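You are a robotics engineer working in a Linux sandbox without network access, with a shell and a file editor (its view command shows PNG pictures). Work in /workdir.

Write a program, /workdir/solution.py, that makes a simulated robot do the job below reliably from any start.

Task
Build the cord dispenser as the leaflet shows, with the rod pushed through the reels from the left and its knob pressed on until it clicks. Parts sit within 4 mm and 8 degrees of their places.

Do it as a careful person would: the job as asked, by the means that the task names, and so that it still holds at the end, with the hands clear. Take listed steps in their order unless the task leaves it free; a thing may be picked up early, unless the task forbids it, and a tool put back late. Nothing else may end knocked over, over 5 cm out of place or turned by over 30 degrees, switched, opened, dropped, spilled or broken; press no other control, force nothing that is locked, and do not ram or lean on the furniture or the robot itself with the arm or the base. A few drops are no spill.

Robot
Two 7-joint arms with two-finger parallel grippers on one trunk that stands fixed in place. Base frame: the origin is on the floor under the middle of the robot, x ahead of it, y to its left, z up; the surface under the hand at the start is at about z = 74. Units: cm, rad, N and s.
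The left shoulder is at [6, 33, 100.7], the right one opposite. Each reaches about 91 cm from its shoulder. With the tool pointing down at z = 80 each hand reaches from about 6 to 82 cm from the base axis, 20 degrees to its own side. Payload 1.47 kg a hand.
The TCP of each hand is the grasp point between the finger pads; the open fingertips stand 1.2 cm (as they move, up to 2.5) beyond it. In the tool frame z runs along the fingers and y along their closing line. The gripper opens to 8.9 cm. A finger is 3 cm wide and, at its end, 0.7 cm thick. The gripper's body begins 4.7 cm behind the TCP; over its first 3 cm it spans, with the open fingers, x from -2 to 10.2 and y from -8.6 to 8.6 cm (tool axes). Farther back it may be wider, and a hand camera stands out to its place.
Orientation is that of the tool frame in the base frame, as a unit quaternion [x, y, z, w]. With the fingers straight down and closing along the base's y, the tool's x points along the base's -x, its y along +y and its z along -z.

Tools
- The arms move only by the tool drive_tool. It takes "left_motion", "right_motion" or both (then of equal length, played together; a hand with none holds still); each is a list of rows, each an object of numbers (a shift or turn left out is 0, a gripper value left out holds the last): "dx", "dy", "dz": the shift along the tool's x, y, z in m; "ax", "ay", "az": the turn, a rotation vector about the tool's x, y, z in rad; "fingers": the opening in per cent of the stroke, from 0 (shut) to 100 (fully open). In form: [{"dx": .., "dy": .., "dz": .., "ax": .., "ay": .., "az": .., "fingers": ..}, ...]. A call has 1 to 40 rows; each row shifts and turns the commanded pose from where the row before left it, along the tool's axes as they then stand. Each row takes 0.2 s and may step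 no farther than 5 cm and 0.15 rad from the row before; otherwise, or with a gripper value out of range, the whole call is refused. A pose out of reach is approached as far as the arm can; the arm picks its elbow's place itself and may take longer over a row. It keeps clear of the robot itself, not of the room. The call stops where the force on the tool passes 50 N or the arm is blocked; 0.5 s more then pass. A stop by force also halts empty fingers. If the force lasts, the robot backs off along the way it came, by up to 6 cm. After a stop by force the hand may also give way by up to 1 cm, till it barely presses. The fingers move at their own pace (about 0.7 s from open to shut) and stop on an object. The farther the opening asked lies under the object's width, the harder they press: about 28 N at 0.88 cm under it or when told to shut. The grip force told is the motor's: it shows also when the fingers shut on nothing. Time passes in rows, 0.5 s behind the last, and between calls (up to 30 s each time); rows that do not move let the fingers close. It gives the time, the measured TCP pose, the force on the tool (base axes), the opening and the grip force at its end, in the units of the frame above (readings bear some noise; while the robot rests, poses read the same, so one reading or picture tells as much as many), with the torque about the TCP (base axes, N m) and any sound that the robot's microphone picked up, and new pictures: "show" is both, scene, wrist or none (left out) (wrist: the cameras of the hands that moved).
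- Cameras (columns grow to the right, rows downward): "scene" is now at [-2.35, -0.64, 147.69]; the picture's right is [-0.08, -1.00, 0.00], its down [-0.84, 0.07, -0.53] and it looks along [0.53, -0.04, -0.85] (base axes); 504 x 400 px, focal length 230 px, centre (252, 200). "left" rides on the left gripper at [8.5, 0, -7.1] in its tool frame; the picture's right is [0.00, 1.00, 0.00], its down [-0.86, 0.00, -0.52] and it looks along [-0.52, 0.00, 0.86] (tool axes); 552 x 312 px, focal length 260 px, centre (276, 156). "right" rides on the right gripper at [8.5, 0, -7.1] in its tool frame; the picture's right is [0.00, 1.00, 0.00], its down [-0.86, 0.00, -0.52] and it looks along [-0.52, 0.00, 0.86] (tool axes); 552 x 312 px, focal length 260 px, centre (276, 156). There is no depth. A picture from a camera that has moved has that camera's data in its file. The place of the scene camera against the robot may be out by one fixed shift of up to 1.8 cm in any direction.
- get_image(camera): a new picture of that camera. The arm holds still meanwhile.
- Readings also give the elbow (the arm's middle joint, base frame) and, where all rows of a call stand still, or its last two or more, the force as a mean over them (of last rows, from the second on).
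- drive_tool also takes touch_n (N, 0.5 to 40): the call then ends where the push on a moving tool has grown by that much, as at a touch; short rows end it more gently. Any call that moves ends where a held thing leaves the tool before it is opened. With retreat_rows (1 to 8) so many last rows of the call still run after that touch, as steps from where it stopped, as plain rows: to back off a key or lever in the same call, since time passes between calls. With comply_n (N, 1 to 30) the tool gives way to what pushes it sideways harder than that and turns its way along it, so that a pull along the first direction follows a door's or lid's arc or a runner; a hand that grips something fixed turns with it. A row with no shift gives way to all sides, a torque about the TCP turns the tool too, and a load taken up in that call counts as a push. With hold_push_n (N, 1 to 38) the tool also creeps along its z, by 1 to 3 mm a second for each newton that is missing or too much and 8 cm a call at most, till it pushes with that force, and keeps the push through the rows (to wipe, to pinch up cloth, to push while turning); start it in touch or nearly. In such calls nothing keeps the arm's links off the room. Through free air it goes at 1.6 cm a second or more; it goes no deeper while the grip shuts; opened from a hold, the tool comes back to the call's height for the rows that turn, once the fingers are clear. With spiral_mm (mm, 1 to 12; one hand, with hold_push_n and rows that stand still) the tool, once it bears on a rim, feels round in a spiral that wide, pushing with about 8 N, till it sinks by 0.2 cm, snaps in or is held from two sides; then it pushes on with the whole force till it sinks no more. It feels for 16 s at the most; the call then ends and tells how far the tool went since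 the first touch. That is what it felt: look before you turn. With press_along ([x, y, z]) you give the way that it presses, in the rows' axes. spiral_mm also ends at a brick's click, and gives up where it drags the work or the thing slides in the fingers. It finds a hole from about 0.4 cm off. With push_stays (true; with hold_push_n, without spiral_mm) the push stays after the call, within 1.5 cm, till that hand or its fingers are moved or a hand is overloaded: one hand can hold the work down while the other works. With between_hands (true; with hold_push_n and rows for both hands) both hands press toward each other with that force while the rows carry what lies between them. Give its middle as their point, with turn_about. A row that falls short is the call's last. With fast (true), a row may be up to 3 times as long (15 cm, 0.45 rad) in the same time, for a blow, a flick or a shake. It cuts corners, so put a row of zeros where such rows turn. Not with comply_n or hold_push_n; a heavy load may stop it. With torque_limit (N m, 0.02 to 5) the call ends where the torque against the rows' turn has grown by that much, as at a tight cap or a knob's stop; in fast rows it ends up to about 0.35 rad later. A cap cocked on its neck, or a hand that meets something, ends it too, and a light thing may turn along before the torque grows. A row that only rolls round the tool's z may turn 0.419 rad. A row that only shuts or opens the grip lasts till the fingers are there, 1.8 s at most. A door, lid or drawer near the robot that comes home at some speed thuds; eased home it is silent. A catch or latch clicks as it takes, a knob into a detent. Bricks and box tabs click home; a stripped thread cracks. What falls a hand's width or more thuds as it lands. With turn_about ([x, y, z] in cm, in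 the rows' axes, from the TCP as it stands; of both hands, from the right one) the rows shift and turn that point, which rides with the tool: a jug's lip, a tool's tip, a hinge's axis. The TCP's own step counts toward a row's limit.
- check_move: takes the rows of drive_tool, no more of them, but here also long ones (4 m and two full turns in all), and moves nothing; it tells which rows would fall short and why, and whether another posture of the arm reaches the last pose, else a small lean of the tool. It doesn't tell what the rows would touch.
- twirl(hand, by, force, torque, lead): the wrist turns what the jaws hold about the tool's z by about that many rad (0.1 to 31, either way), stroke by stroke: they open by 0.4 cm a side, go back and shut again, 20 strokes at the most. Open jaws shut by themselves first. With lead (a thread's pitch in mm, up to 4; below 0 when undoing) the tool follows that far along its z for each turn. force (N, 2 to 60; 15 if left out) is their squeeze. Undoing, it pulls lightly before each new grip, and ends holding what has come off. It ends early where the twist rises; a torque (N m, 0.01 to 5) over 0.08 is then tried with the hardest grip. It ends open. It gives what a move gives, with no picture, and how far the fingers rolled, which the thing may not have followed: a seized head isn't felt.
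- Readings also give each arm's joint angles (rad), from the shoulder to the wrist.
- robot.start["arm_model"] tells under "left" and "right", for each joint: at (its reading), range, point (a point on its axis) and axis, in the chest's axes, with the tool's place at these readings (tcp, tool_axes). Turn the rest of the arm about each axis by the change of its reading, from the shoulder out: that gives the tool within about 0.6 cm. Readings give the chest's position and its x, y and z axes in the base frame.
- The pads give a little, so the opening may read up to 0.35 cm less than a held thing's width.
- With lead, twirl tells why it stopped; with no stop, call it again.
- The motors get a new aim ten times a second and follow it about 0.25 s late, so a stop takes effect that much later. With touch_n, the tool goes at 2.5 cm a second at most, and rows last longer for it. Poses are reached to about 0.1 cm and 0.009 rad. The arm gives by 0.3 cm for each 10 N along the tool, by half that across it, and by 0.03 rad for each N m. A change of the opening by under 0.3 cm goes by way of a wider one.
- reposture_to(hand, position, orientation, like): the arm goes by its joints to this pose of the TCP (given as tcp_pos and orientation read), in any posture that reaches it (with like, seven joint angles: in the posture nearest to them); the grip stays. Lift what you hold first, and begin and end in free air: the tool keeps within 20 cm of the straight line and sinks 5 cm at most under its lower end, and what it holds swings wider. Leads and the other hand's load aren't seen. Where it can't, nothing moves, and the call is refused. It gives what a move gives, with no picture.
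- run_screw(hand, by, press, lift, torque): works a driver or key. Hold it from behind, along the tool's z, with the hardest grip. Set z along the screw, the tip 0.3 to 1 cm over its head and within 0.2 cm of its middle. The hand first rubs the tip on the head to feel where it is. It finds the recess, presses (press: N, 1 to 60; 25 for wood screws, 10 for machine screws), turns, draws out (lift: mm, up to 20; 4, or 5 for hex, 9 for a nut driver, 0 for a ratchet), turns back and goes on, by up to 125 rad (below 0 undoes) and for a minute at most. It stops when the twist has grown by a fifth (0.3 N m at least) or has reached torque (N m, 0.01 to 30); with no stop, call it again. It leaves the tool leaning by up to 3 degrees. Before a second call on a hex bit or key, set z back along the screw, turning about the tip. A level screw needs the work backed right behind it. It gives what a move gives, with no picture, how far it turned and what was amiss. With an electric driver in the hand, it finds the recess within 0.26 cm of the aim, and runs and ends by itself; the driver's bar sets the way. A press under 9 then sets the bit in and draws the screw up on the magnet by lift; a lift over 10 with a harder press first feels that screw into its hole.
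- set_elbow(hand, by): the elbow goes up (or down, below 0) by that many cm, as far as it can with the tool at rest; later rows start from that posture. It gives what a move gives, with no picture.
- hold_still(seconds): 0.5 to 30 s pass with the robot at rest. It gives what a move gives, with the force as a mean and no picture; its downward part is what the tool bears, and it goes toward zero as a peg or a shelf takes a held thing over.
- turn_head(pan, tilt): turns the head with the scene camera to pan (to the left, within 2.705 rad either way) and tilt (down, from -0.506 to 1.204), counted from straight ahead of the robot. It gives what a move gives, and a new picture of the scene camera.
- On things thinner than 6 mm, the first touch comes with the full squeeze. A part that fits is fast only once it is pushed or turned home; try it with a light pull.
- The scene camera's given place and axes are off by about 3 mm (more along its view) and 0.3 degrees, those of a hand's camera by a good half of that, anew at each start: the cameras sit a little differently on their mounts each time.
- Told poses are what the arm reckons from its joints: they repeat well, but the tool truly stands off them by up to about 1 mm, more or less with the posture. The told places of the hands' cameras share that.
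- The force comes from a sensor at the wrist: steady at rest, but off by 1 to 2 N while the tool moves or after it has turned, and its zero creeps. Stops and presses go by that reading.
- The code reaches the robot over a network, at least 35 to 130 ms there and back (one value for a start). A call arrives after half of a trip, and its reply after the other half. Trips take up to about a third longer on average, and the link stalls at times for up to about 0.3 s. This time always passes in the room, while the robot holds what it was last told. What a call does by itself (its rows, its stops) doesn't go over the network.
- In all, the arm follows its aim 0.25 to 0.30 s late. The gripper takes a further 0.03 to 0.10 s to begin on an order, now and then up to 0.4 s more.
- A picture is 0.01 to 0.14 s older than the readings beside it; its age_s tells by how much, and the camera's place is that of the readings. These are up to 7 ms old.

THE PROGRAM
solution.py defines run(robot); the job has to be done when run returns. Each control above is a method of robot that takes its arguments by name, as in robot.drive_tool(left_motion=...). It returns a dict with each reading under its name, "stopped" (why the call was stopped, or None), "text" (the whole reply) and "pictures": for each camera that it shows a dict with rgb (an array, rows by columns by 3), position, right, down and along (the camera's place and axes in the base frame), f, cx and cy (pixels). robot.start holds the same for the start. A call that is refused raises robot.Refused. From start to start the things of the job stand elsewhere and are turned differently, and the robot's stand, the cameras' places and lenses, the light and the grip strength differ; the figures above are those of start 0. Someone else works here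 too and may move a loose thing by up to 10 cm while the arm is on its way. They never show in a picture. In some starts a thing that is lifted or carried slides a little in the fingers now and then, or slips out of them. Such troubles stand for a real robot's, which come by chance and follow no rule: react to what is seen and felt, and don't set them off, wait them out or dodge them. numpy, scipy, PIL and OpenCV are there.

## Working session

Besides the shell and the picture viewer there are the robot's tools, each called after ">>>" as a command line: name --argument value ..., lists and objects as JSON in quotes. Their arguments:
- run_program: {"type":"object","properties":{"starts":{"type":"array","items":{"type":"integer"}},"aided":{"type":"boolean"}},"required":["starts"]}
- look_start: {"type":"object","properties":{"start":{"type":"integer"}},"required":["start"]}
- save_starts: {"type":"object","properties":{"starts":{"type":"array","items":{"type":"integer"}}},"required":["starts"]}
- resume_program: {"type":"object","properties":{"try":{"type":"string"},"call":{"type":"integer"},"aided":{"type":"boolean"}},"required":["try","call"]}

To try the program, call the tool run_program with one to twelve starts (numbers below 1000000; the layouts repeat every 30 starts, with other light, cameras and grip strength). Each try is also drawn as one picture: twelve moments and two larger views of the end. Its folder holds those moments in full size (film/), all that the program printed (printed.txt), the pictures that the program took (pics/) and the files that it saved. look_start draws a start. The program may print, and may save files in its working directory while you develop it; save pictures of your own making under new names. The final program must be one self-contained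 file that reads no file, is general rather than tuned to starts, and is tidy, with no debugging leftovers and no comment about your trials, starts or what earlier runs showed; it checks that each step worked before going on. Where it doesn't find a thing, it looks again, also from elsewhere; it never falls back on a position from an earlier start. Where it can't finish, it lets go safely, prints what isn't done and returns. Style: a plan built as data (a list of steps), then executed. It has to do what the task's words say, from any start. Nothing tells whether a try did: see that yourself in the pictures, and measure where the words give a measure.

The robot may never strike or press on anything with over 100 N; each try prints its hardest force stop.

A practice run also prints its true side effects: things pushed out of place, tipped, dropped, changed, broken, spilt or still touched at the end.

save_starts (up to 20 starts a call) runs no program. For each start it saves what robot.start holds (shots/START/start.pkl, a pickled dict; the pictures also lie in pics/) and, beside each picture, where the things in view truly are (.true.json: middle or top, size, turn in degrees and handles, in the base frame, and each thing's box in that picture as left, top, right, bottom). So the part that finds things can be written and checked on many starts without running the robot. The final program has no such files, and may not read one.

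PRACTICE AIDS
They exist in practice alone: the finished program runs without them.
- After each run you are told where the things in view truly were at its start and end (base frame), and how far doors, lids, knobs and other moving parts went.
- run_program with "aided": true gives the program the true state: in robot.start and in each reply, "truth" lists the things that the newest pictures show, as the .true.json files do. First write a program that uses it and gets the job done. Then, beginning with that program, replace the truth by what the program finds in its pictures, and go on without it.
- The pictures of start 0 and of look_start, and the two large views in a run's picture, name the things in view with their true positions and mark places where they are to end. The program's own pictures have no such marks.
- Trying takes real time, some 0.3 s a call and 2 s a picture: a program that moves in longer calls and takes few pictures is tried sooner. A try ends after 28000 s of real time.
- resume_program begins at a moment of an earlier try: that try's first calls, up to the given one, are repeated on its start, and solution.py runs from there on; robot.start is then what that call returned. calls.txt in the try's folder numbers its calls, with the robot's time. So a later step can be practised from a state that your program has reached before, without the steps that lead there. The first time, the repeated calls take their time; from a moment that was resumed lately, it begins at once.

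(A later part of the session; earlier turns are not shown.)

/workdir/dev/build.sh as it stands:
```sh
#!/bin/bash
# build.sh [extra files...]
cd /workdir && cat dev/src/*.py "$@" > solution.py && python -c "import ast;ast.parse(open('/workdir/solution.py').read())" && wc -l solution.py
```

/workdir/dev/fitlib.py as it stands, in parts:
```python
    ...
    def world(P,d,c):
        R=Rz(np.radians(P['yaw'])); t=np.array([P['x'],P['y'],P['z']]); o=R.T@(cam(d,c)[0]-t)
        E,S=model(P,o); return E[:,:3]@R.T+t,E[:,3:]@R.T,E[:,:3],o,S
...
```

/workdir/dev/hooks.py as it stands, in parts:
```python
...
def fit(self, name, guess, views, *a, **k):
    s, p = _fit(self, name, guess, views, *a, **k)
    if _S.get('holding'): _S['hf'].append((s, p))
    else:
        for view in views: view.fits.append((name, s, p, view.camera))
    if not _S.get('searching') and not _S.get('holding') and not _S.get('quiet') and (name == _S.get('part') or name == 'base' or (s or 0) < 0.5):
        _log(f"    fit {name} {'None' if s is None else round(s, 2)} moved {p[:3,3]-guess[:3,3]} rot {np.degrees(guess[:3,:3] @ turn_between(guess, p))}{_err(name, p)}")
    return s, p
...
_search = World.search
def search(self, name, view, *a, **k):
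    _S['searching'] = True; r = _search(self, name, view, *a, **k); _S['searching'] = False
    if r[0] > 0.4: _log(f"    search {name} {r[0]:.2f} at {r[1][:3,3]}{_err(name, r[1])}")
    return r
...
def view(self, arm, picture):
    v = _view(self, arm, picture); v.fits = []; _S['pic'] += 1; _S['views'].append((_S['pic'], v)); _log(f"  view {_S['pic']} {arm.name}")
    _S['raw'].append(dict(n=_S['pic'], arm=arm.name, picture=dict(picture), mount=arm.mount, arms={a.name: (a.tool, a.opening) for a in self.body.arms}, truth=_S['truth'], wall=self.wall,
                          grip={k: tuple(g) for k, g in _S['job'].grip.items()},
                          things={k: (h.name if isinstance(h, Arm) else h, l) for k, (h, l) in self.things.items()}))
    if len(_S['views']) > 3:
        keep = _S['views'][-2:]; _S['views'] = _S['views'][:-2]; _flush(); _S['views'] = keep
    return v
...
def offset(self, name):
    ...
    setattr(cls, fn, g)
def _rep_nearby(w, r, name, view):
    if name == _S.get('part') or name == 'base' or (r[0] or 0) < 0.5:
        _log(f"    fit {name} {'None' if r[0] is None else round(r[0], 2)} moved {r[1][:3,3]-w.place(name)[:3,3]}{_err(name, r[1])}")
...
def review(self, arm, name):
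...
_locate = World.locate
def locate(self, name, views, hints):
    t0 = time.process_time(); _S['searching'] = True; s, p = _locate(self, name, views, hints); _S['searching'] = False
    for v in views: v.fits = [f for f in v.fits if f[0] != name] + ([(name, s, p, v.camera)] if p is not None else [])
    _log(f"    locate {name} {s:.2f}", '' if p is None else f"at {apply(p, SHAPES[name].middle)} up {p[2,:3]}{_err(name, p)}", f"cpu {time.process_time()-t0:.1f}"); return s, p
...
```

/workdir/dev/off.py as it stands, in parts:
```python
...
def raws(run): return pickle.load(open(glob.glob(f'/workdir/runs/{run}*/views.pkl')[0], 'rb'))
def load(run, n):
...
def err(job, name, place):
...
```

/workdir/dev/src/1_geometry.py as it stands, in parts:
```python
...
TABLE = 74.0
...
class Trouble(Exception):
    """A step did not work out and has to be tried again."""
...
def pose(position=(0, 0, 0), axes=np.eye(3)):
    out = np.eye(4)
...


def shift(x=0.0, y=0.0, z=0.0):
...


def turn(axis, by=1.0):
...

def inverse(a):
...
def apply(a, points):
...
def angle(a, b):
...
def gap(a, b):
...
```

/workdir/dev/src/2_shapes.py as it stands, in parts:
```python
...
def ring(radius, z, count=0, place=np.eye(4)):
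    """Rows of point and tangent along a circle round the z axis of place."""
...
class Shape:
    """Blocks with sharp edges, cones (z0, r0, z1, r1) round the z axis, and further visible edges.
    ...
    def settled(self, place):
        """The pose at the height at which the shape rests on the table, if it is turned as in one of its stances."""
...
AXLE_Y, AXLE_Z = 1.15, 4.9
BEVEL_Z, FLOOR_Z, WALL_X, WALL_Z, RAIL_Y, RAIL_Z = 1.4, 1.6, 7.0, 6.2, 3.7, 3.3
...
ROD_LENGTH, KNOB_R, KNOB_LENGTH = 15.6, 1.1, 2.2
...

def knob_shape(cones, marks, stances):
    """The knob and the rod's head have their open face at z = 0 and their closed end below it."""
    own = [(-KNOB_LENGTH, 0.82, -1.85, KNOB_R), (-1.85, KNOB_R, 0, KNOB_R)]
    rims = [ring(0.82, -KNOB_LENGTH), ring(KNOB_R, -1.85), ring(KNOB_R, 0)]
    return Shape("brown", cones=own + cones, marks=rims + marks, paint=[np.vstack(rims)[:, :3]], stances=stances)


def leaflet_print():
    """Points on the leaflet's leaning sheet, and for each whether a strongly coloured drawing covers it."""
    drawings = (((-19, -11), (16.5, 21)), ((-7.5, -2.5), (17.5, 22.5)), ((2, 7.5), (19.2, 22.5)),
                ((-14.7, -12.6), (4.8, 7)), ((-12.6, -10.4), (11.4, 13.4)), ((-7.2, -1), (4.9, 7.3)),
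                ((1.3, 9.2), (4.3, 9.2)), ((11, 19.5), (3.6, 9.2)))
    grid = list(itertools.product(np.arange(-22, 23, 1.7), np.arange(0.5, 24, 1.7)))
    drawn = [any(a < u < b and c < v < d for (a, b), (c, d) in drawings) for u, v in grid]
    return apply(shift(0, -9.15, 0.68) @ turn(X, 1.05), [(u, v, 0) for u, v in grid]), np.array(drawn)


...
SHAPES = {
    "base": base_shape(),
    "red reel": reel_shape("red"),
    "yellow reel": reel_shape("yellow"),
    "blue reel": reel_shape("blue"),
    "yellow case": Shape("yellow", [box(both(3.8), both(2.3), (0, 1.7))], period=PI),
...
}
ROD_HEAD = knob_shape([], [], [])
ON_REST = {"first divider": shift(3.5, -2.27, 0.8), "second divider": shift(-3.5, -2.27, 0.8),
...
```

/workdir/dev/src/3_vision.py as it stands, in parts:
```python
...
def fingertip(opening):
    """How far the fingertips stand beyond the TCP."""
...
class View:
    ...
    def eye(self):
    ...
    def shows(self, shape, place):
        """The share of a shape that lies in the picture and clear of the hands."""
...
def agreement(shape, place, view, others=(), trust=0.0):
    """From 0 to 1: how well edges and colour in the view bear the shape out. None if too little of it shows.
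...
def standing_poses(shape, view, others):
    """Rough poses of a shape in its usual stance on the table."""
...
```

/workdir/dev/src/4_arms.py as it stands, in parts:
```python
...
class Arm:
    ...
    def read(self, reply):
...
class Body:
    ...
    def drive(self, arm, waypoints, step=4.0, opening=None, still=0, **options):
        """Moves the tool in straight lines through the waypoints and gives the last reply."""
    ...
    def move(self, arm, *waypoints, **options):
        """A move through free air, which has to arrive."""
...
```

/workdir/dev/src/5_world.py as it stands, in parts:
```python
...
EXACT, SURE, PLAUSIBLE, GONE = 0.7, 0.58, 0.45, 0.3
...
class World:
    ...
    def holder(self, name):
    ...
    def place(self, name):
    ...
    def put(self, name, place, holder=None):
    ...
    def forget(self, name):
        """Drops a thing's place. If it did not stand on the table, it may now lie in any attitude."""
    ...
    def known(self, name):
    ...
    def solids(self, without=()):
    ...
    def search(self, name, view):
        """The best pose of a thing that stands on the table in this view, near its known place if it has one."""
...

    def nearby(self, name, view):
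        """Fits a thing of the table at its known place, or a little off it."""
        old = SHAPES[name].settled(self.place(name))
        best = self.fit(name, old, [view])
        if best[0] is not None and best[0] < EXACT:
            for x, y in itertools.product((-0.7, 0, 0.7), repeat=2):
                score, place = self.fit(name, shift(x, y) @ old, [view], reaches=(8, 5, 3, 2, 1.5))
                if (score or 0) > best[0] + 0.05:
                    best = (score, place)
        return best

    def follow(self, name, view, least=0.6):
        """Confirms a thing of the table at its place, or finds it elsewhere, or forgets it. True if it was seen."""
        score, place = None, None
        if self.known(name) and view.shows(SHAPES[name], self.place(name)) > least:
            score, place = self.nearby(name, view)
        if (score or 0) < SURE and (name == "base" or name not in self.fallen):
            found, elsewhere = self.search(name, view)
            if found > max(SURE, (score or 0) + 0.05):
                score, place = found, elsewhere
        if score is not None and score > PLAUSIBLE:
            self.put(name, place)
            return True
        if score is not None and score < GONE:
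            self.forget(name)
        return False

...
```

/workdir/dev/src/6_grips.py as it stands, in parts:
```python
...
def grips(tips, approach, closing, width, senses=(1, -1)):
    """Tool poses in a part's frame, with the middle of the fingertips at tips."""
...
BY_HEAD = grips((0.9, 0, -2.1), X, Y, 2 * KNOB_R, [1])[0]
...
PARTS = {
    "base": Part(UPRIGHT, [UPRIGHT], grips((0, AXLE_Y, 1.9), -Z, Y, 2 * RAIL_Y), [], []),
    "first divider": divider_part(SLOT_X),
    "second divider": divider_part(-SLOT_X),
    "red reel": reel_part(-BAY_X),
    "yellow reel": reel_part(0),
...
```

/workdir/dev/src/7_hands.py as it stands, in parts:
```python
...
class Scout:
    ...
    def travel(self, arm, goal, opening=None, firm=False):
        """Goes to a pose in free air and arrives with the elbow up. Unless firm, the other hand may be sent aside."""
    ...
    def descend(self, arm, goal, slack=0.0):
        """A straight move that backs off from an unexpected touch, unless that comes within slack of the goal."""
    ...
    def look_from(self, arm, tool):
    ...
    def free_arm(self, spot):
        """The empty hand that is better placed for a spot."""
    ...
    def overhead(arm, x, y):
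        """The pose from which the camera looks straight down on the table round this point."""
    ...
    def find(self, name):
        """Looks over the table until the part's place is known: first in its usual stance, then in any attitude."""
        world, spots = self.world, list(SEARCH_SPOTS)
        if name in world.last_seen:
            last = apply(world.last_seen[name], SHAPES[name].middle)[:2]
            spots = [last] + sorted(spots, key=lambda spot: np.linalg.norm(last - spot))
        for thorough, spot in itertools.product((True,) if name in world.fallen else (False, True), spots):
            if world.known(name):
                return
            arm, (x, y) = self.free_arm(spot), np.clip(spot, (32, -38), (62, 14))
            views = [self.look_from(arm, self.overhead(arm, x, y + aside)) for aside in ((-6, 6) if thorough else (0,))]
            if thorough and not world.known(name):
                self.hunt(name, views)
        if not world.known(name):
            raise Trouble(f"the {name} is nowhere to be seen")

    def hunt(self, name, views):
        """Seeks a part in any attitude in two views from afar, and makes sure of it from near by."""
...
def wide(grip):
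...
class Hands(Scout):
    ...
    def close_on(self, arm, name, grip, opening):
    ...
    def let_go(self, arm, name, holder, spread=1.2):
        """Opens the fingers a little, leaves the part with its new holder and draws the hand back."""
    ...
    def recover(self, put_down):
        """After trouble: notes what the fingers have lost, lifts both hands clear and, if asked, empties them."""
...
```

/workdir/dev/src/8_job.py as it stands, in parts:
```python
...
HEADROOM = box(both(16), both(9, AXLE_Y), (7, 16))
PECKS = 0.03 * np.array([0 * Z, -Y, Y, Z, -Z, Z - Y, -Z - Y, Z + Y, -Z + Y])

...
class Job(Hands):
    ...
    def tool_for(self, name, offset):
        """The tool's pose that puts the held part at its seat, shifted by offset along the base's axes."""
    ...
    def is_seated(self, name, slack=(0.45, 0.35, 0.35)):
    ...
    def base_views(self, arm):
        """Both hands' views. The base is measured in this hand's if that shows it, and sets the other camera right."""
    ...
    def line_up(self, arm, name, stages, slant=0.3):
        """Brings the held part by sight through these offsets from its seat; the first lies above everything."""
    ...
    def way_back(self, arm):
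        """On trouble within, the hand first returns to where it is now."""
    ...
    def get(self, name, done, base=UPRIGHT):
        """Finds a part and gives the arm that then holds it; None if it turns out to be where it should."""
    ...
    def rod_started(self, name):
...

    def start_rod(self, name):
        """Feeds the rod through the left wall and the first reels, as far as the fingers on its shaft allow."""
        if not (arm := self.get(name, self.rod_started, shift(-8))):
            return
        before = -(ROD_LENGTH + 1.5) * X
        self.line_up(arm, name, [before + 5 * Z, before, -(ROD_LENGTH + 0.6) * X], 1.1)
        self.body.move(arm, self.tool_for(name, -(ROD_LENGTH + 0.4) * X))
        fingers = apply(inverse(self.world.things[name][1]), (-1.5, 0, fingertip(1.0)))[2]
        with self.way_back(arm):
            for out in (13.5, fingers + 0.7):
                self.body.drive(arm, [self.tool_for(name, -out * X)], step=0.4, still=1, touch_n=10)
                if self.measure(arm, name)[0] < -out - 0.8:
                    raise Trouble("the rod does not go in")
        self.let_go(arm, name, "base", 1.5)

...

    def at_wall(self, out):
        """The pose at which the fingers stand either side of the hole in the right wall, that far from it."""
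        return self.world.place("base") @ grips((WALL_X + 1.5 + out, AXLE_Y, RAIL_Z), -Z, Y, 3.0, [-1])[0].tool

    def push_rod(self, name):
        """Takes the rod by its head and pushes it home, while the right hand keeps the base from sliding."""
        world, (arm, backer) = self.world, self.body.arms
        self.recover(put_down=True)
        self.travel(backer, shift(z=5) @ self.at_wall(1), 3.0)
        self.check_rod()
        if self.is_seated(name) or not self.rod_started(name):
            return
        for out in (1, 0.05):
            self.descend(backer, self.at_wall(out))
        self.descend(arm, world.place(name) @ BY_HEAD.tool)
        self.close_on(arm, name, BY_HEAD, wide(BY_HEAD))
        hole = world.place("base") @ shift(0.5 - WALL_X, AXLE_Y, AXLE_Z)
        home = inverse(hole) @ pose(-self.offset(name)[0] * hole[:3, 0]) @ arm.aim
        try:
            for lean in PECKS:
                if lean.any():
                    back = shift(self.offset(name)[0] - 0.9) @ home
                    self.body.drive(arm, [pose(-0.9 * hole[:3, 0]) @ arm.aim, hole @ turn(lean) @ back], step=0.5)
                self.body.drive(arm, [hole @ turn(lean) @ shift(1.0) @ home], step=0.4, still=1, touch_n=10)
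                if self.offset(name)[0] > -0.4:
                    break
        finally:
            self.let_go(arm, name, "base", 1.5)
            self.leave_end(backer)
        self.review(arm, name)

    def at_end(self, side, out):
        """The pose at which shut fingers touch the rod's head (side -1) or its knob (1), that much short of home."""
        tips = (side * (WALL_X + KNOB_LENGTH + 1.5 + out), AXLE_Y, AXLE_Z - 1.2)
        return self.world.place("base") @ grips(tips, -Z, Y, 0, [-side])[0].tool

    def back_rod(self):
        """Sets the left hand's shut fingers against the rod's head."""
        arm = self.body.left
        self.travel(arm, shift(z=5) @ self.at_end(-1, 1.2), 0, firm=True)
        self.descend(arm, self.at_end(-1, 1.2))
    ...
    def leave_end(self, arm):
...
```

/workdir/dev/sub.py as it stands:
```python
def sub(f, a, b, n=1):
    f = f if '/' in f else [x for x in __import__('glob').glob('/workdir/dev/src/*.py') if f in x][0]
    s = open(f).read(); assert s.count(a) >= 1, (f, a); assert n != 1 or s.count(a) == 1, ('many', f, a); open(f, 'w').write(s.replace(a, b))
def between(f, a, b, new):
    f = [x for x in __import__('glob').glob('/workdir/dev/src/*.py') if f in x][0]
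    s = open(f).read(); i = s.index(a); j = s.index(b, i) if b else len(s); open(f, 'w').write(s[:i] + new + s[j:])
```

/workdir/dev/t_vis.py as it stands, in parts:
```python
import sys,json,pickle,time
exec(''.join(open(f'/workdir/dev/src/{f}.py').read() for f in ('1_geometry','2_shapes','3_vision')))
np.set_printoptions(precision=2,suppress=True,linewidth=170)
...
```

```bash
cd /workdir; cat > /tmp/e.py <<'E'
exec(open('dev/sub.py').read())
between('2_shapes','def knob_shape','def leaflet_print','''def knob_shape(cones, marks, stances, radius=KNOB_R, length=KNOB_LENGTH, bevel=0.35):
    """The knob and the rod's head have their open face at z = 0 and their closed end below it."""
    own = [(-length, radius - 0.28, bevel - length, radius), (bevel - length, radius, 0, radius)]
    rims = [ring(radius - 0.28, -length), ring(radius, bevel - length), ring(radius, 0)]
    return Shape("brown", cones=own + cones, marks=rims + marks, paint=[np.vstack(rims)[:, :3]], stances=stances)


''')
sub('2_shapes','ROD_HEAD = knob_shape([], [], [])','ROD_HEAD = knob_shape([], [], [], radius=1.07, length=2.15, bevel=0.3)')
sub('8_job','PECKS = 0.03 * np.array([0 * Z, -Y, Y, Z, -Z, Z - Y, -Z - Y, Z + Y, -Z + Y])','PECKS = 0.35 * np.array([0 * Z, Z, -Z, Y, -Y, Z + Y, -Z - Y, Z - Y, Y - Z])')
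between('8_job','    def start_rod','    def at_end','''    def at_wall(self, out):
        """The pose at which the fingers stand either side of the hole in the right wall, that far from it."""
        return self.world.place("base") @ grips((WALL_X + 1.5 + out, AXLE_Y, RAIL_Z), -Z, Y, 3.0, [-1])[0].tool

    @contextlib.contextmanager
    def base_backed(self):
        """Within, the right hand keeps the base from sliding along its axle."""
        arm = self.body.right
        self.travel(arm, shift(z=5) @ self.at_wall(1), 3.0, firm=True)
        for out in (1, 0.05):
            self.descend(arm, self.at_wall(out))
        try:
            yield
        finally:
            self.leave_end(arm)

    def feed_rod(self, arm, out):
        """Pushes the held rod in until it stands out that far, and tells whether it got there.

        Where the tip catches, it is drawn back and set a little aside: once it is past the left hole, by leaning the rod.
        """
        base, x = self.world.place("base"), self.offset("rod")[0]
        hole = base @ shift(0.5 - WALL_X, AXLE_Y, AXLE_Z)
        home = shift(-x) @ inverse(hole) @ arm.aim
        for aside in PECKS:
            depth = ROD_LENGTH + x
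            course = hole @ (pose(aside) if depth < 2 else turn(np.cross(X, aside), 1 / max(depth, 7)))
            if aside.any():
                self.body.drive(arm, [pose(-0.9 * base[:3, 0]) @ arm.aim, course @ shift(x - 0.9) @ home], step=0.5)
            self.body.drive(arm, [course @ shift(-out) @ home], step=0.4, still=1, touch_n=10)
            x = self.offset("rod")[0]
            if x > min(-out, 0) - 0.4:
                self.world.put("rod", base @ shift(x) @ PARTS["rod"].seat, arm)
                return True
        return False

    def start_rod(self, name):
        """Feeds the rod through the left wall and the first reels, as far as the fingers on its shaft allow."""
        if not (arm := self.get(name, self.rod_started, shift(-8))):
            return
        before = -(ROD_LENGTH + 1.5) * X
        self.line_up(arm, name, [before + 5 * Z, before, -(ROD_LENGTH + 0.6) * X], 1.1)
        self.body.move(arm, self.tool_for(name, -(ROD_LENGTH + 0.5) * X))
        fingers = apply(inverse(self.world.things[name][1]), (-1.5, 0, fingertip(1.0)))[2]
        with self.base_backed(), self.way_back(arm):
            for out in (13.5, fingers + 0.7):
                if not self.feed_rod(arm, out):
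                    self.way[name] = self.way[name]._replace(fitter=None)
                    raise Trouble("the rod does not go in")
                self.base_views(arm)
                if np.linalg.norm(self.offset(name) + out * X) > 0.9:
                    raise Trouble("the base has moved")
        self.let_go(arm, name, "base", 1.5)

    def check_rod(self):
        """Measures from above its head how far the rod is in."""
        self.travel(self.body.left, shift(z=5) @ self.world.place("rod") @ BY_HEAD.tool, wide(BY_HEAD))
        self.review(self.body.left, "rod")

    def push_rod(self, name):
        """Takes the rod by its head and pushes it home."""
        arm = self.body.left
        self.recover(put_down=True)
        self.check_rod()
        if self.is_seated(name) or not self.rod_started(name):
            return
        with self.base_backed():
            self.descend(arm, self.world.place(name) @ BY_HEAD.tool)
            self.close_on(arm, name, BY_HEAD, wide(BY_HEAD))
            try:
                self.feed_rod(arm, -1.0)
            finally:
                self.let_go(arm, name, "base", 1.5)
        self.check_rod()

''')
E
python /tmp/e.py; dev/build.sh dev/hooks.py; cat dev/show.sh; grep -n "===\|!!!" runs/022_start6*/dev.log | cut -c1-120; echo; grep -n "===\|!!!" runs/022_start9*/dev.log | cut -c1-120
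```

```text
2101 solution.py
#!/bin/bash
# show.sh RUN [from-regex] [lines]: the dev log without routine lines
f=$(ls -d /workdir/runs/$1*|head -1)/dev.log
sed -n "/${2:-===}/,\$p" $f | grep -v "^  view\|^> \(fetch\|choose\|watch\|let_go\|line_up\|check_seated\)\|case\|fit rest\|fit base" | sed 's/ q3=.* q7=[-0-9.]*//; s/drive //; s/  */ /g; s/\[ /[/g; s/ \]/]/g' | awk '/^#/ && !/touch|STOP|heard|hold_|repos/ {next} {print}' | cut -c1-${W:-190} | head -${3:-60}
1:=== step 0 table looked over (after call 0)
24:=== step 1 base standing with its pins toward the robot (after call 8)
51:=== step 2 first divider in its slot (after call 23)
107:=== step 3 second divider in its slot (after call 50)
154:=== step 4 red reel in the left bay (after call 73)
217:=== step 5 yellow reel in the middle bay (after call 108)
287:=== step 6 blue reel in the right bay (after call 146)
350:=== step 7 rod started from the left (after call 181)
391:!!! the base is not where it was
394:=== step 1 base standing with its pins toward the robot (after call 207)
399:=== step 7 rod started from the left (after call 210)
430:!!! the base is not where it was
433:=== step 1 base standing with its pins toward the robot (after call 228)
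438:=== step 7 rod started from the left (after call 231)
475:!!! the base is not where it was
485:=== step 1 base standing with its pins toward the robot (after call 259)
574:=== step 7 rod started from the left (after call 323)
664:!!! the base is not where it was
667:=== step 1 base standing with its pins toward the robot (after call 382)
695:!!! the hands are in each other's way
697:=== step 1 base standing with its pins toward the robot (after call 402)
722:!!! the hands are in each other's way
734:=== step 1 base standing with its pins toward the robot (after call 429)
743:=== step 7 rod started from the left (after call 435)
852:=== step 8 rod pushed through the reels (after call 502)
884:=== step 9 knob on the rod (after call 519)
964:=== step 11 comb on its pins (after call 564)
1020:=== step 12 hands clear (after call 590)

1:=== step 0 table looked over (after call 0)
24:=== step 1 base standing with its pins toward the robot (after call 6)
36:!!! the base is not where it was
38:=== step 1 base standing with its pins toward the robot (after call 10)
60:!!! a part slipped out of the fingers
63:=== step 1 base standing with its pins toward the robot (after call 23)
98:=== step 2 first divider in its slot (after call 45)
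161:=== step 3 second divider in its slot (after call 76)
216:=== step 4 red reel in the left bay (after call 103)
282:=== step 5 yellow reel in the middle bay (after call 141)
345:=== step 6 blue reel in the right bay (after call 176)
408:=== step 7 rod started from the left (after call 211)
456:!!! the rod does not go in
459:=== step 7 rod started from the left (after call 239)
482:!!! the base is not where it was
485:=== step 1 base standing with its pins toward the robot (after call 252)
499:=== step 7 rod started from the left (after call 260)
535:!!! the base is not where it was
545:=== step 1 base standing with its pins toward the robot (after call 289)
556:=== step 7 rod started from the left (after call 297)
623:!!! the base is not where it was
626:=== step 1 base standing with its pins toward the robot (after call 340)
638:=== step 7 rod started from the left (after call 348)
666:!!! the base is not where it was
669:=== step 1 base standing with its pins toward the robot (after call 366)
682:=== step 7 rod started from the left (after call 375)
710:!!! the base is not where it was
720:=== step 1 base standing with its pins toward the robot (after call 399)
733:=== step 7 rod started from the left (after call 408)
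792:!!! the base is not where it was
795:=== step 1 base standing with its pins toward the robot (after call 446)
807:=== step 7 rod started from the left (after call 455)
843:!!! the rod does not go in
```

```bash
cd /workdir; sed -n 24,66p runs/022_start9*/dev.log | cut -c1-170; echo ......; sed -n 660,743p runs/022_start6*/dev.log | grep -v "^  view" | cut -c1-130
```

```text
=== step 1 base standing with its pins toward the robot (after call 6)
> recover
> fetch base
> choose_way base
  way left->left z[-0. -0. -1.] w7.4 o8.9 cpu 0.0
> pick base
#7 t16.8 drive l n29 {} p[54.17  5.09 85.61] F[ 0.5 -0.4  1.2] o8.88 g0.0 q3=-0.85 q7=0.27   
#8 t18.5 repos l n0 {} p[54.24  5.17 85.65] F[ 0.3 -0.2  1.1] o8.88 g0.1 q3=0.01 q7=0.61   
#9 t19.4 drive l n2 {} p[54.23  5.18 85.6 ] F[ 0.3 -0.1  1. ] o8.88 g0.1 q3=0.00 q7=0.60   
  view 5 left
    fit base 0.04 moved [ 0.12 -0.    0.01] err[-5.89  3.92  0.07]
    search base 0.41 at [58.42 -0.49 73.91] err[-1.88 -0.59 -0.01]
!!! the base is not where it was
> recover
=== step 1 base standing with its pins toward the robot (after call 10)
#11 t22.4 drive l n5 {} p[ 50.65   4.01 101.03] F[-0.1 -0.9  1.1] o8.88 g0.1 q3=-0.01 q7=1.02   
#12 t23.4 drive l n2 {} p[ 50.68   4.03 101.01] F[-0.5 -0.2  1.2] o8.88 g0.0 q3=-0.01 q7=1.02   
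  view 6 left
    search base 0.83 at [60.31  0.04 74.04] err[ 0.01 -0.06  0.11]
    search rest 0.59 at [59.06 25.64 73.98] err[-0.04 -0.06 -1.02]
> recover
> fetch base
> choose_way base
  way left->left z[-0. -0. -1.] w7.4 o8.9 cpu 0.1
> pick base
#14 t27.3 drive l n9 {} p[60.07  1.08 85.81] F[ 0.1 -0.9  2. ] o8.88 g0.0 q3=0.04 q7=0.72   
#15 t28.3 drive l n2 {} p[60.1   1.2  85.63] F[-0.1  0.   1.1] o8.88 g0.1 q3=0.04 q7=0.72   
  view 7 left
    fit base 0.81 moved [-0.08 -0.05  0.02] err[-0.07 -0.1   0.13]
#17 t29.9 drive l n1 {} p[60.03  1.21 83.61] F[0.2 0.1 1.4] o8.88 g0.0 q3=0.04 q7=0.72   
#18 t33.0 drive l n13 {'touch_n': 5} p[60.07  1.11 77.63] F[-0.1  0.  -0.3] o8.88 g0.0 q3=0.04 q7=0.73   
  view 8 left
    fit base 0.74 moved [ 0.   -0.02  0.05] rot [-0.03  0.16  0.03] err[-0.06 -0.13  0.17]
#20 t35.1 drive l n2 {} p[60.03  1.22 77.64] F[-1.3  0.2  0.1] o7.4 g28.3 q3=0.04 q7=0.72   
#21 t36.8 drive l n4 {} p[60.    1.16 80.08] F[-0.5  0.1 -4.2] o7.4 g28.2 q3=0.04 q7=0.72   
#22 t39.3 drive l n16 {} p[55.74  1.71 82.13] F[ 0.2  0.2 -0.4] o0.0 g22.6 q3=0.21 q7=-0.04 STOP row 10 (left hand): the held thing left the tool; the commanded pose is n
!!! a part slipped out of the fingers
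> recover
#23 t40.3 drive l n2 {} p[55.72  1.83 85.93] F[-0.1 -0.1 -0.3] o0.0 g22.5 q3=0.21 q7=-0.05   
=== step 1 base standing with its pins toward the robot (after call 23)
#24 t43.3 drive l n9 {} p[ 51.49  -5.12 101.01] F[-1.2 -0.6 -0.5] o8.88 g0.0 q3=0.17 q7=1.15   
#25 t44.3 drive l n2 {} p[ 51.5   -5.12 101.  ] F[-0.7 -0.4  0. ] o8.88 g0.1 q3=0.17 q7=1.15   
  view 9 left
......
    fit base 0.42 moved [-0.22 -0.85  0.02] err[0.32 0.95 0.1 ]
#381 t716.2 drive l n3 {} p[50.21 10.11 80.7 ] F[ 0.1 -0.2 -0.2] o0.97 g28.2 q3=0.10 q7=1.93   
!!! the base is not where it was
> recover
#382 t717.4 drive l n3 {} p[50.2  10.13 86.33] F[-0.2  0.2 -0.6] o0.97 g27.7 q3=0.11 q7=1.90   
=== step 1 base standing with its pins toward the robot (after call 382)
#383 t721.0 drive r n15 {} p[ 49.2   -6.13 101.04] F[0.3 1.  0.2] o8.89 g0.1 q3=-0.27 q7=-2.75   
#384 t722.0 drive r n2 {} p[ 49.16  -6.1  101.01] F[0.2 0.9 0.1] o8.89 g0.0 q3=-0.27 q7=-2.75   
    search base 0.54 at [44.94 -7.87 73.99] err[-0.05  0.03  0.07]
    search green case 0.52 at [ 52.14 -39.57  73.98] err[ 0.14 -0.07  0.03]
#386 t724.5 drive r n4 {} p[ 45.54 -16.   100.96] F[-0.2  0.4  0.4] o8.89 g0.1 q3=-0.37 q7=-2.91   
#387 t725.5 drive r n2 {} p[ 45.52 -15.99 100.96] F[-0.3  0.6  0.4] o8.89 g0.0 q3=-0.36 q7=-2.91   
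#389 t728.2 drive r n5 {} p[ 37.62 -11.98 101.  ] F[-0.1  0.4  0. ] o8.89 g0.0 q3=-0.29 q7=-2.74   
#390 t729.2 drive r n2 {} p[ 37.62 -12.   100.98] F[0.  0.5 0.4] o8.89 g0.0 q3=-0.29 q7=-2.74   
#392 t737.2 drive r n31 {} p[ 54.39 -16.03 100.97] F[-0.5  0.4  0.6] o8.89 g0.0 q3=-0.15 q7=0.70   
#393 t738.2 drive r n2 {} p[ 54.4  -16.04 101.01] F[-0.3  0.4  0.5] o8.89 g0.0 q3=-0.16 q7=0.70   
    fit green case 0.46 moved [ 0.04 -0.12 -0.  ] err[ 0.13 -0.03  0.04]
    search green case 0.44 at [ 52.1  -39.53  73.98] err[ 0.1  -0.03  0.03]
#395 t741.8 drive l n11 {} p[35.98 20.95 97.9 ] F[ 0.1 -0.2 -0.7] o0.97 g27.9 q3=0.04 q7=1.93   
#396 t742.8 drive l n2 {} p[35.99 20.89 98.02] F[-0.2 -0.1 -0.2] o0.97 g28.3 q3=0.04 q7=1.93   
#397 t745.2 drive r n9 {} p[ 58.39   0.   101.02] F[0.1 0.2 0.4] o8.89 g0.1 q3=-0.00 q7=0.95   
#398 t746.2 drive r n2 {} p[ 58.37  -0.02 100.98] F[0.1 0.5 0.4] o8.89 g0.0 q3=-0.00 q7=0.95   
    search base 0.52 at [45.16 -7.91 74.  ] err[ 0.16 -0.01  0.07]
#400 t753.7 drive r n31 {} p[ 35.65   7.92 101.02] F[0.3 0.5 0.4] o8.89 g0.0 q3=0.03 q7=-2.39   
#401 t754.7 drive r n2 {} p[ 35.62   7.95 101.  ] F[ 0.   0.4 -0.1] o8.89 g0.1 q3=0.03 q7=-2.39   
    fit knob 0.38 moved [-0.61  0.19  0.  ] err[-0.59  0.16  0.  ]
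    search knob 0.50 at [ 49.5  -18.18  74.  ] err[-2.2   0.62  0.  ]
!!! the hands are in each other's way
> recover
=== step 1 base standing with its pins toward the robot (after call 402)
#403 t758.1 drive r n9 {} p[ 49.22  -6.16 101.02] F[-0.1  0.6  0.1] o8.89 g0.1 q3=-0.04 q7=-2.69   
#404 t759.1 drive r n2 {} p[ 49.19  -6.13 101.02] F[-0.3  0.5  0.2] o8.89 g0.0 q3=-0.04 q7=-2.69   
    search base 0.54 at [44.94 -7.84 73.99] err[-0.06  0.06  0.07]
    search green case 0.54 at [ 52.06 -39.56  73.98] err[ 0.06 -0.06  0.03]
#406 t761.5 drive r n4 {} p[ 45.6  -16.01 100.95] F[0.  0.1 0.2] o8.89 g0.2 q3=-0.13 q7=-2.86   
#407 t762.5 drive r n2 {} p[ 45.6  -16.01 100.95] F[0.3 0.5 0.2] o8.89 g0.0 q3=-0.13 q7=-2.86   
#409 t765.0 drive r n5 {} p[ 37.55 -12.   100.94] F[0.1 0.5 0.3] o8.89 g0.0 q3=-0.06 q7=-2.73   
#410 t766.0 drive r n2 {} p[ 37.59 -12.02 100.96] F[ 0.   0.6 -0.1] o8.89 g0.0 q3=-0.06 q7=-2.73   
#412 t773.7 drive r n31 {} p[ 54.42 -16.01 100.94] F[0.3 0.7 0.3] o8.89 g0.0 q3=0.10 q7=0.64   
#413 t774.7 drive r n2 {} p[ 54.41 -15.99 100.96] F[0.2 0.5 0.4] o8.89 g0.1 q3=0.10 q7=0.63   
    fit green case 0.48 moved [ 0.15 -0.1  -0.02] err[ 0.22 -0.14  0.02]
    search green case 0.46 at [ 52.2  -39.61  73.97] err[ 0.2  -0.11  0.02]
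#415 t777.9 drive r n9 {} p[ 58.38   0.05 100.98] F[-0.3  0.6 -0.2] o8.89 g0.0 q3=0.25 q7=0.98   
#416 t779.0 drive r n2 {} p[ 58.4  -0.  101. ] F[0.  0.5 0.1] o8.89 g0.1 q3=0.25 q7=0.98   
    search base 0.57 at [44.99 -7.88 73.99] err[-0.01  0.02  0.06]
#418 t786.5 drive r n31 {} p[ 35.64   7.93 101.  ] F[ 0.3  0.2 -0.3] o8.89 g0.0 q3=0.24 q7=-2.33   
#419 t787.5 drive r n2 {} p[ 35.66   7.92 100.96] F[0.  0.6 0. ] o8.89 g0.1 q3=0.24 q7=-2.33   
    fit knob 0.41 moved [-0.64  0.15  0.  ] err[-0.53  0.12  0.  ]
!!! the hands are in each other's way
> recover
> put_down rod
#421 t797.2 drive r n40 {} p[ 35.67 -25.16  98.17] F[-0.1  0.6  0.3] o8.89 g0.0 q3=0.21 q7=1.37   
#422 t798.4 drive r n3 {} p[ 36.03 -30.06  97.97] F[-0.1  0.5  0.2] o8.89 g0.2 q3=0.19 q7=1.55   
#423 t799.4 drive r n2 {} p[ 36.03 -30.04  97.96] F[-0.2  0.5  0.3] o8.89 g0.1 q3=0.19 q7=1.55   
#424 t802.4 drive l n12 {} p[47.39  6.64 81.04] F[-0.2  2.2  0.3] o0.97 g28.0 q3=0.17 q7=2.29   
#425 t803.4 drive l n2 {} p[47.42  6.63 79.59] F[0.1 3.  0.4] o0.97 g27.9 q3=0.17 q7=2.30   
#426 t805.0 drive l n13 {'touch_n': 3} p[47.4   6.64 78.66] F[-0.5  1.5 -0.7] o0.97 g28.0 q3=0.16 q7=2.30 STOP row 5 (left hand): 
#427 t805.8 drive l n1 {} p[47.44  6.62 78.71] F[-0.1  2.5 -1.2] o0.97 g28.0 q3=0.16 q7=2.31   
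#428 t807.0 drive l n2 {} p[47.35  6.51 78.81] F[ 0.1  0.3 -0.1] o3.24 g0.2 q3=0.16 q7=2.31   
#429 t808.5 drive l n4 {} p[47.35  5.9  86.83] F[ 0.3 -0.2  0. ] o3.24 g0.0 q3=0.18 q7=2.27   
=== step 1 base standing with its pins toward the robot (after call 429)
#430 t811.8 drive l n11 {} p[35.87 20.99 98.02] F[0.  0.2 0.2] o8.86 g0.0 q3=0.03 q7=1.93   
#431 t812.8 drive l n2 {} p[36.04 20.9  98.03] F[-0.1  0.2  0. ] o8.86 g0.1 q3=0.03 q7=1.94   
#432 t821.4 drive r n40 {} p[ 47.39  -9.32 100.7 ] F[-0.1  0.3  0.1] o8.89 g0.1 q3=0.14 q7=-2.09   
#433 t823.4 drive r n6 {} p[ 49.12  -6.09 101.06] F[0.1 0.4 0.2] o8.89 g0.1 q3=0.26 q7=-2.60   
#434 t824.4 drive r n2 {} p[ 49.11  -6.11 101.06] F[0.1 0.5 0.4] o8.89 g0.0 q3=0.26 q7=-2.60   
    search base 0.65 at [44.85 -9.35 74.  ] err[-0.05 -0.05  0.08]
    search green case 0.51 at [ 52.06 -39.53  73.99] err[ 0.06 -0.03  0.04]
=== step 7 rod started from the left (after call 435)
```

```bash
cd /workdir; export OMP_NUM_THREADS=1 OPENBLAS_NUM_THREADS=1; cat > /tmp/t5.py <<'E'
exec(open('/workdir/dev/off.py').read())
res=[]
for run in sys.argv[2:]:
    for n in range(3,len(raws(run)),2):
        job,v,arm=load(run,n); w=job.world
        if not w.known('base') or w.holder('base') is not None: continue
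        old=w.place('base'); w.forget('base')
        s,p=w.search('base',v)
        if p is None: continue
        e=err(job,'base',p)
        if e is None: e=p[:3,3]-old[:3,3]
        res.append((run,n,s,np.linalg.norm(e[:2]),angle(p,old),len(w.load('base')),v.shows(SHAPES['base'],p),v.eye[2]-74))
pickle.dump(res,open(sys.argv[1],'wb'))
E
python /tmp/t5.py /tmp/a.pkl 020_start0 020_start1 020_start3 022_start4 022_start5 022_start6 & python /tmp/t5.py /tmp/b.pkl 022_start7 022_start8 022_start9 022_start10 022_start11; wait
python - <<'E'
import pickle,numpy as np
r=pickle.load(open('/tmp/a.pkl','rb'))+pickle.load(open('/tmp/b.pkl','rb'))
good=[x for x in r if x[3]<0.5 and x[4]<0.3]; bad=[x for x in r if not(x[3]<0.5 and x[4]<0.3)]
print(len(good),len(bad))
for L in (0,2,3,5,6,7,8):
    s=[x[2] for x in good if x[5]==L]
    if s: print(L,len(s),np.percentile(s,[0,5,25,50]).round(2))
for x in sorted(bad,key=lambda x:-x[2])[:25]: print(x[0],x[1],np.round(x[2:],2))
E
```

```text
48 406
0 15 [0.67 0.69 0.74 0.78]
2 8 [0.27 0.29 0.36 0.38]
5 12 [0.39 0.45 0.55 0.62]
6 12 [0.27 0.28 0.31 0.45]
7 1 [0.4 0.4 0.4 0.4]
022_start5 11 [ 0.58  1.28  0.    0.    0.7  20.1 ]
022_start10 11 [ 0.55  1.19  0.    0.    0.7  19.94]
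022_start8 7 [ 0.55  1.36  0.    0.    0.69 20.09]
020_start3 7 [ 0.55  1.39  0.    0.    0.7  20.04]
022_start6 59 [ 0.52  3.63  0.    4.    0.9  20.71]
022_start10 9 [ 0.52  0.48  3.14  0.    0.64 20.12]
020_start0 11 [ 0.49  1.34  0.    0.    0.7  20.12]
022_start8 13 [ 0.48  0.91  0.    1.    0.71 21.11]
020_start1 9 [ 0.47  0.28  3.14  0.    0.65 20.22]
022_start10 15 [ 0.47  0.78  0.    1.    0.72 20.96]
022_start11 11 [4.700e-01 1.080e+00 1.000e-02 0.000e+00 7.000e-01 1.992e+01]
022_start9 17 [ 0.46  1.28  0.    0.    0.7  20.21]
020_start3 11 [ 0.46  0.93  0.    1.    0.72 21.15]
022_start5 9 [4.600e-01 1.180e+00 2.000e-02 0.000e+00 6.900e-01 2.028e+01]
022_start6 11 [ 0.44  1.15  0.    0.    0.7  19.98]
020_start0 15 [ 0.42  0.86  0.    1.    0.71 21.08]
020_start0 5 [4.200e-01 1.650e+00 1.000e-02 0.000e+00 8.900e-01 1.906e+01]
022_start8 5 [4.200e-01 1.540e+00 1.000e-02 0.000e+00 6.400e-01 2.029e+01]
022_start4 7 [4.200e-01 1.740e+00 1.000e-02 0.000e+00 6.900e-01 1.972e+01]
022_start10 31 [4.200e-01 4.120e+00 1.000e-02 2.000e+00 6.800e-01 1.854e+01]
022_start9 25 [ 0.42  0.82  0.    1.    0.71 21.3 ]
020_start3 29 [4.200e-01 4.100e+00 1.000e-02 2.000e+00 6.800e-01 1.863e+01]
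022_start9 5 [ 0.41  1.97  0.1   0.    0.68 18.7 ]
022_start11 55 [ 0.41  3.15  0.02  4.    0.92 18.56]
020_start1 63 [4.100e-01 1.170e+00 1.000e-02 5.000e+00 1.000e+00 2.309e+01]
```

```bash
cd /workdir; export OMP_NUM_THREADS=1 OPENBLAS_NUM_THREADS=1; cat > /tmp/t5.py <<'E'
exec(open('/workdir/dev/off.py').read())
for run in sys.argv[1:]:
    for n in range(5,len(raws(run))):
        job,v,arm=load(run,n); w=job.world
        if v.eye[2]<104 or not w.load('base'): continue
        ts=[t for t in job.truth if t['name']=='dispenser base']
        if not ts: continue
        t=ts[0]
        if w.known('base') and w.holder('base') is not None: continue
        if w.known('base'): w.forget('base')
        yaw=np.radians(t.get('turn',t.get('yaw_deg',0))) if 0 else None
        s,p=w.search('base',v)
        if p is None: print(run,n,'none'); continue
        own=agreement(SHAPES['base'],p,v,[(p@l,SHAPES[k].blocks) for k,l in w.load('base').items()])
        print(run,n,arm.name,round(s,2),'own',np.round(own or 0,2),err(job,'base',p),len(w.load('base')),round(v.shows(SHAPES['base'],p),2))
E
python /tmp/t5.py 022_start6 022_start9 | head -60
```

```text
022_start6 70 right 0.6 own 0.63 [ 0.03 -0.06  0.08] 5 1.0
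022_start6 79 right 0.59 own 0.63 [ 0.   -0.01  0.06] 5 1.0
022_start6 90 left 0.5 own 0.6 [ 0.07 -0.04  0.06] 5 1.0
022_start6 91 left 0.53 own 0.63 [ 0.06 -0.03  0.06] 5 0.85
022_start6 92 left 0.06 own 0.1 [0.03 3.64 0.08] 5 0.68
022_start6 93 left 0.16 own 0.22 [-0.63  0.8   0.07] 5 0.63
022_start6 94 left 0.46 own 0.49 [ 0.07 -0.23  0.06] 5 0.77
022_start6 95 right 0.06 own 0.1 [ -5.63 -40.12   0.07] 5 0.83
022_start6 96 right 0.12 own 0.2 [ -6.85 -42.51   0.07] 5 0.73
022_start6 97 right 0.07 own 0.12 [ -0.81 -45.47   0.08] 5 0.61
022_start6 98 none
022_start6 99 right 0.51 own 0.64 [0.11 0.09 0.07] 5 0.85
022_start6 100 left 0.51 own 0.59 [0.06 0.02 0.07] 5 1.0
022_start6 101 left 0.52 own 0.62 [ 0.08 -0.1   0.08] 5 1.0
022_start6 102 left 0.56 own 0.66 [ 0.13 -0.1   0.07] 5 0.94
022_start6 103 left 0.56 own 0.67 [ 0.07 -0.09  0.08] 5 0.94
022_start6 104 left 0.29 own 0.48 [ 0.04 -0.07  0.07] 5 0.61
022_start6 105 left 0.55 own 0.65 [ 0.05 -0.19  0.08] 5 0.76
022_start6 106 left 0.59 own 0.73 [ 0.2  -0.09  0.07] 5 0.7
022_start6 107 none
022_start6 108 left 0.54 own 0.61 [ 0.06 -0.05  0.06] 5 1.0
022_start6 109 left 0.5 own 0.61 [ 0.1  -0.02  0.06] 5 1.0
022_start6 112 left 0.54 own 0.64 [ 0.04 -0.    0.06] 5 0.94
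022_start6 113 left 0.57 own 0.68 [ 0.08 -0.04  0.07] 5 0.94
022_start6 124 right 0.54 own 0.56 [-0.05  0.03  0.07] 5 1.0
022_start6 125 right 0.15 own 0.25 [ -5.82 -40.97   0.07] 5 0.71
022_start6 126 right 0.05 own 0.09 [ -8.76 -38.02   0.07] 5 0.77
022_start6 127 right 0.07 own 0.11 [ -0.09 -42.36   0.07] 5 0.65
022_start6 128 right 0.52 own 0.58 [ 0.16 -0.01  0.07] 5 0.68
022_start6 129 right 0.22 own 0.29 [-0.58 -1.28  0.07] 5 0.67
022_start6 130 right 0.54 own 0.57 [-0.06  0.06  0.07] 5 1.0
022_start6 131 right 0.15 own 0.25 [ -6.31 -41.05   0.07] 5 0.7
022_start6 132 right 0.06 own 0.1 [ -4.79 -39.02   0.08] 5 0.67
022_start6 133 none
022_start6 134 right 0.57 own 0.67 [-0.01  0.02  0.06] 5 0.67
022_start6 135 right 0.13 own 0.22 [-1.29  0.9   0.07] 5 0.76
022_start6 136 right 0.65 own 0.66 [-0.05 -0.05  0.08] 5 1.0
022_start6 137 left 0.55 own 0.58 [ 0.15 -0.03  0.06] 5 1.0
022_start6 138 left 0.53 own 0.61 [ 0.11 -0.05  0.05] 5 1.0
022_start6 141 left 0.56 own 0.6 [-0.03  0.01  0.07] 5 0.89
022_start6 142 left 0.56 own 0.64 [-0.07 -0.05  0.08] 5 0.85
022_start9 86 right 0.69 own 0.73 [-0.11  0.01  0.04] 5 1.0
022_start9 87 right 0.73 own 0.79 [-0.15  0.    0.05] 5 1.0
022_start9 96 right 0.69 own 0.79 [-0.16 -0.07  0.04] 5 1.0
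022_start9 97 right 0.66 own 0.72 [-0.1  -0.04  0.04] 5 0.98
022_start9 98 left 0.64 own 0.68 [-0.04 -0.08  0.09] 5 0.99
022_start9 99 left 0.59 own 0.69 [-0.09 -0.15  0.07] 5 0.98
022_start9 110 right 0.69 own 0.8 [-0.01  0.02  0.05] 5 1.0
022_start9 111 right 0.73 own 0.81 [-0.04  0.    0.05] 5 1.0
022_start9 118 right 0.66 own 0.75 [0.01 0.02 0.05] 5 1.0
022_start9 119 right 0.65 own 0.68 [-0.08 -0.06  0.05] 5 1.0
022_start9 126 right 0.68 own 0.78 [-0.04  0.1   0.04] 5 1.0
022_start9 127 right 0.72 own 0.8 [-0.1   0.04  0.05] 5 1.0
022_start9 128 left 0.6 own 0.69 [-0.08 -0.1   0.07] 5 0.97
022_start9 129 left 0.71 own 0.78 [-0.09 -0.17  0.09] 5 0.98
022_start9 140 right 0.09 own 0.14 [ -6.58 -38.1    0.08] 5 0.71
022_start9 141 right 0.68 own 0.77 [-0.08  0.02  0.05] 5 1.0
```

```bash
cd /workdir; export OMP_NUM_THREADS=1 OPENBLAS_NUM_THREADS=1; cat > /tmp/e.py <<'E'
exec(open('dev/sub.py').read())
between('5_world','    def search','    def locate','''    def nearby(self, name, view, guess):
        """Fits a thing of the table at a guessed place, or a little off it."""
        guess = SHAPES[name].settled(guess)
        best = self.fit(name, guess, [view])
        if best[0] is not None and best[0] < EXACT:
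            for x, y in itertools.product((-0.7, 0, 0.7), repeat=2):
                score, place = self.fit(name, shift(x, y) @ guess, [view], reaches=(8, 5, 3, 2, 1.5))
                if (score or 0) > best[0] + 0.05:
                    best = (score, place)
        return best

    def search(self, name, view):
        """The best pose of a thing that stands on the table in this view, near its known place if it has one."""
        shape, best = SHAPES[name], (0.0, None)
        for guess in standing_poses(shape, view, self.solids([name])):
            if not self.known(name) or gap(guess, self.place(name)) < 14:
                score, place = self.fit(name, guess, [view])
                if (score or 0) > best[0] and view.shows(shape, place) > 0.6:
                    best = (score, place)
        if GONE < best[0] < EXACT:
            score, place = self.nearby(name, view, best[1])
            best = max(best, (score or 0, place), key=first)
        return best

''')
between('5_world','    def nearby(self, name, view):','    def follow','')
sub('5_world','self.nearby(name, view)\n        if (score or 0) < SURE','self.nearby(name, view, self.place(name))\n        if (score or 0) < SURE')
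sub('5_world','if found > max(SURE, (score or 0) + 0.05):','if found > max(SURE - 0.1 * (name == "base" and view.eye[2] > TABLE + 28), (score or 0) + 0.05):')
between('7_hands','            arm, (x, y) = self.free_arm(spot)','        if not world.known(name):\n            raise Trouble(f"the {name} is nowhere','''            arm, (x, y) = self.free_arm(spot), np.clip(spot, (32, -38), (62, 14))
            with contextlib.suppress(Trouble):
                views = [self.look_from(arm, self.overhead(arm, x, y + aside)) for aside in ((-6, 6) if thorough else (0,))]
                if thorough and not world.known(name):
                    self.hunt(name, views)
''')
sub('/workdir/dev/hooks.py','def _rep_nearby(w, r, name, view):\n    if name ==','def _rep_nearby(w, r, name, view, guess):\n    if _S.get("searching"): return\n    if name ==')
E
python /tmp/e.py; cat > /tmp/t5.py <<'E'
exec(open('/workdir/dev/off.py').read())
res=[]
for run in sys.argv[2:]:
    for n in range(3,len(raws(run)),2):
        job,v,arm=load(run,n); w=job.world
        if not w.known('base') or w.holder('base') is not None: continue
        old=w.place('base'); w.forget('base')
        s,p=w.search('base',v)
        if p is None: continue
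        e=err(job,'base',p)
        if e is None: e=p[:3,3]-old[:3,3]
        res.append((run,n,s,np.linalg.norm(e[:2]),angle(p,old),len(w.load('base')),v.shows(SHAPES['base'],p),v.eye[2]-74))
pickle.dump(res,open(sys.argv[1],'wb'))
E
python /tmp/t5.py /tmp/a.pkl 020_start0 020_start1 020_start3 022_start4 022_start5 022_start6 & python /tmp/t5.py /tmp/b.pkl 022_start7 022_start8 022_start9 022_start10 022_start11; wait
python - <<'E'
import pickle,numpy as np
np.set_printoptions(suppress=True)
r=pickle.load(open('/tmp/a.pkl','rb'))+pickle.load(open('/tmp/b.pkl','rb'))
good=[x for x in r if x[3]<0.5 and x[4]<0.3]; bad=[x for x in r if not(x[3]<0.5 and x[4]<0.3)]
print(len(good),len(bad))
for L in (0,1,2,3,4,5,6,7,8):
    s=[x[2] for x in good if x[5]==L]
    if s: print(L,len(s),np.percentile(s,[0,5,25,50]).round(2))
for x in sorted(bad,key=lambda x:-x[2])[:14]: print(x[0],x[1],np.round(x[2:],2))
E
```

```text
92 362
0 18 [0.58 0.65 0.73 0.78]
1 9 [0.64 0.66 0.72 0.75]
2 11 [0.27 0.34 0.64 0.71]
4 1 [0.64 0.64 0.64 0.64]
5 33 [0.51 0.54 0.66 0.73]
6 19 [0.27 0.29 0.56 0.59]
7 1 [0.61 0.61 0.61 0.61]
022_start5 11 [ 0.68  0.79  0.    0.    0.71 20.1 ]
022_start10 11 [ 0.65  0.77  0.    0.    0.71 19.94]
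020_start3 7 [ 0.65  0.9   0.    0.    0.72 20.04]
022_start8 7 [ 0.65  0.88  0.    0.    0.71 20.09]
020_start0 11 [ 0.58  0.86  0.    0.    0.7  20.12]
022_start9 17 [ 0.56  0.79  0.    0.    0.71 20.21]
022_start10 9 [ 0.56  0.39  3.14  0.    0.65 20.12]
022_start4 7 [ 0.56  0.82  0.    0.    0.71 19.72]
022_start11 11 [ 0.55  0.77  0.01  0.    0.71 19.92]
022_start9 5 [ 0.54  0.95  0.1   0.    0.66 18.7 ]
022_start6 11 [ 0.54  0.79  0.    0.    0.71 19.98]
022_start6 59 [ 0.53  3.62  0.01  4.    0.9  20.71]
022_start7 11 [ 0.49  0.8   0.    0.    0.7  20.13]
022_start7 5 [ 0.48  1.    0.    0.    0.9  18.9 ]
```

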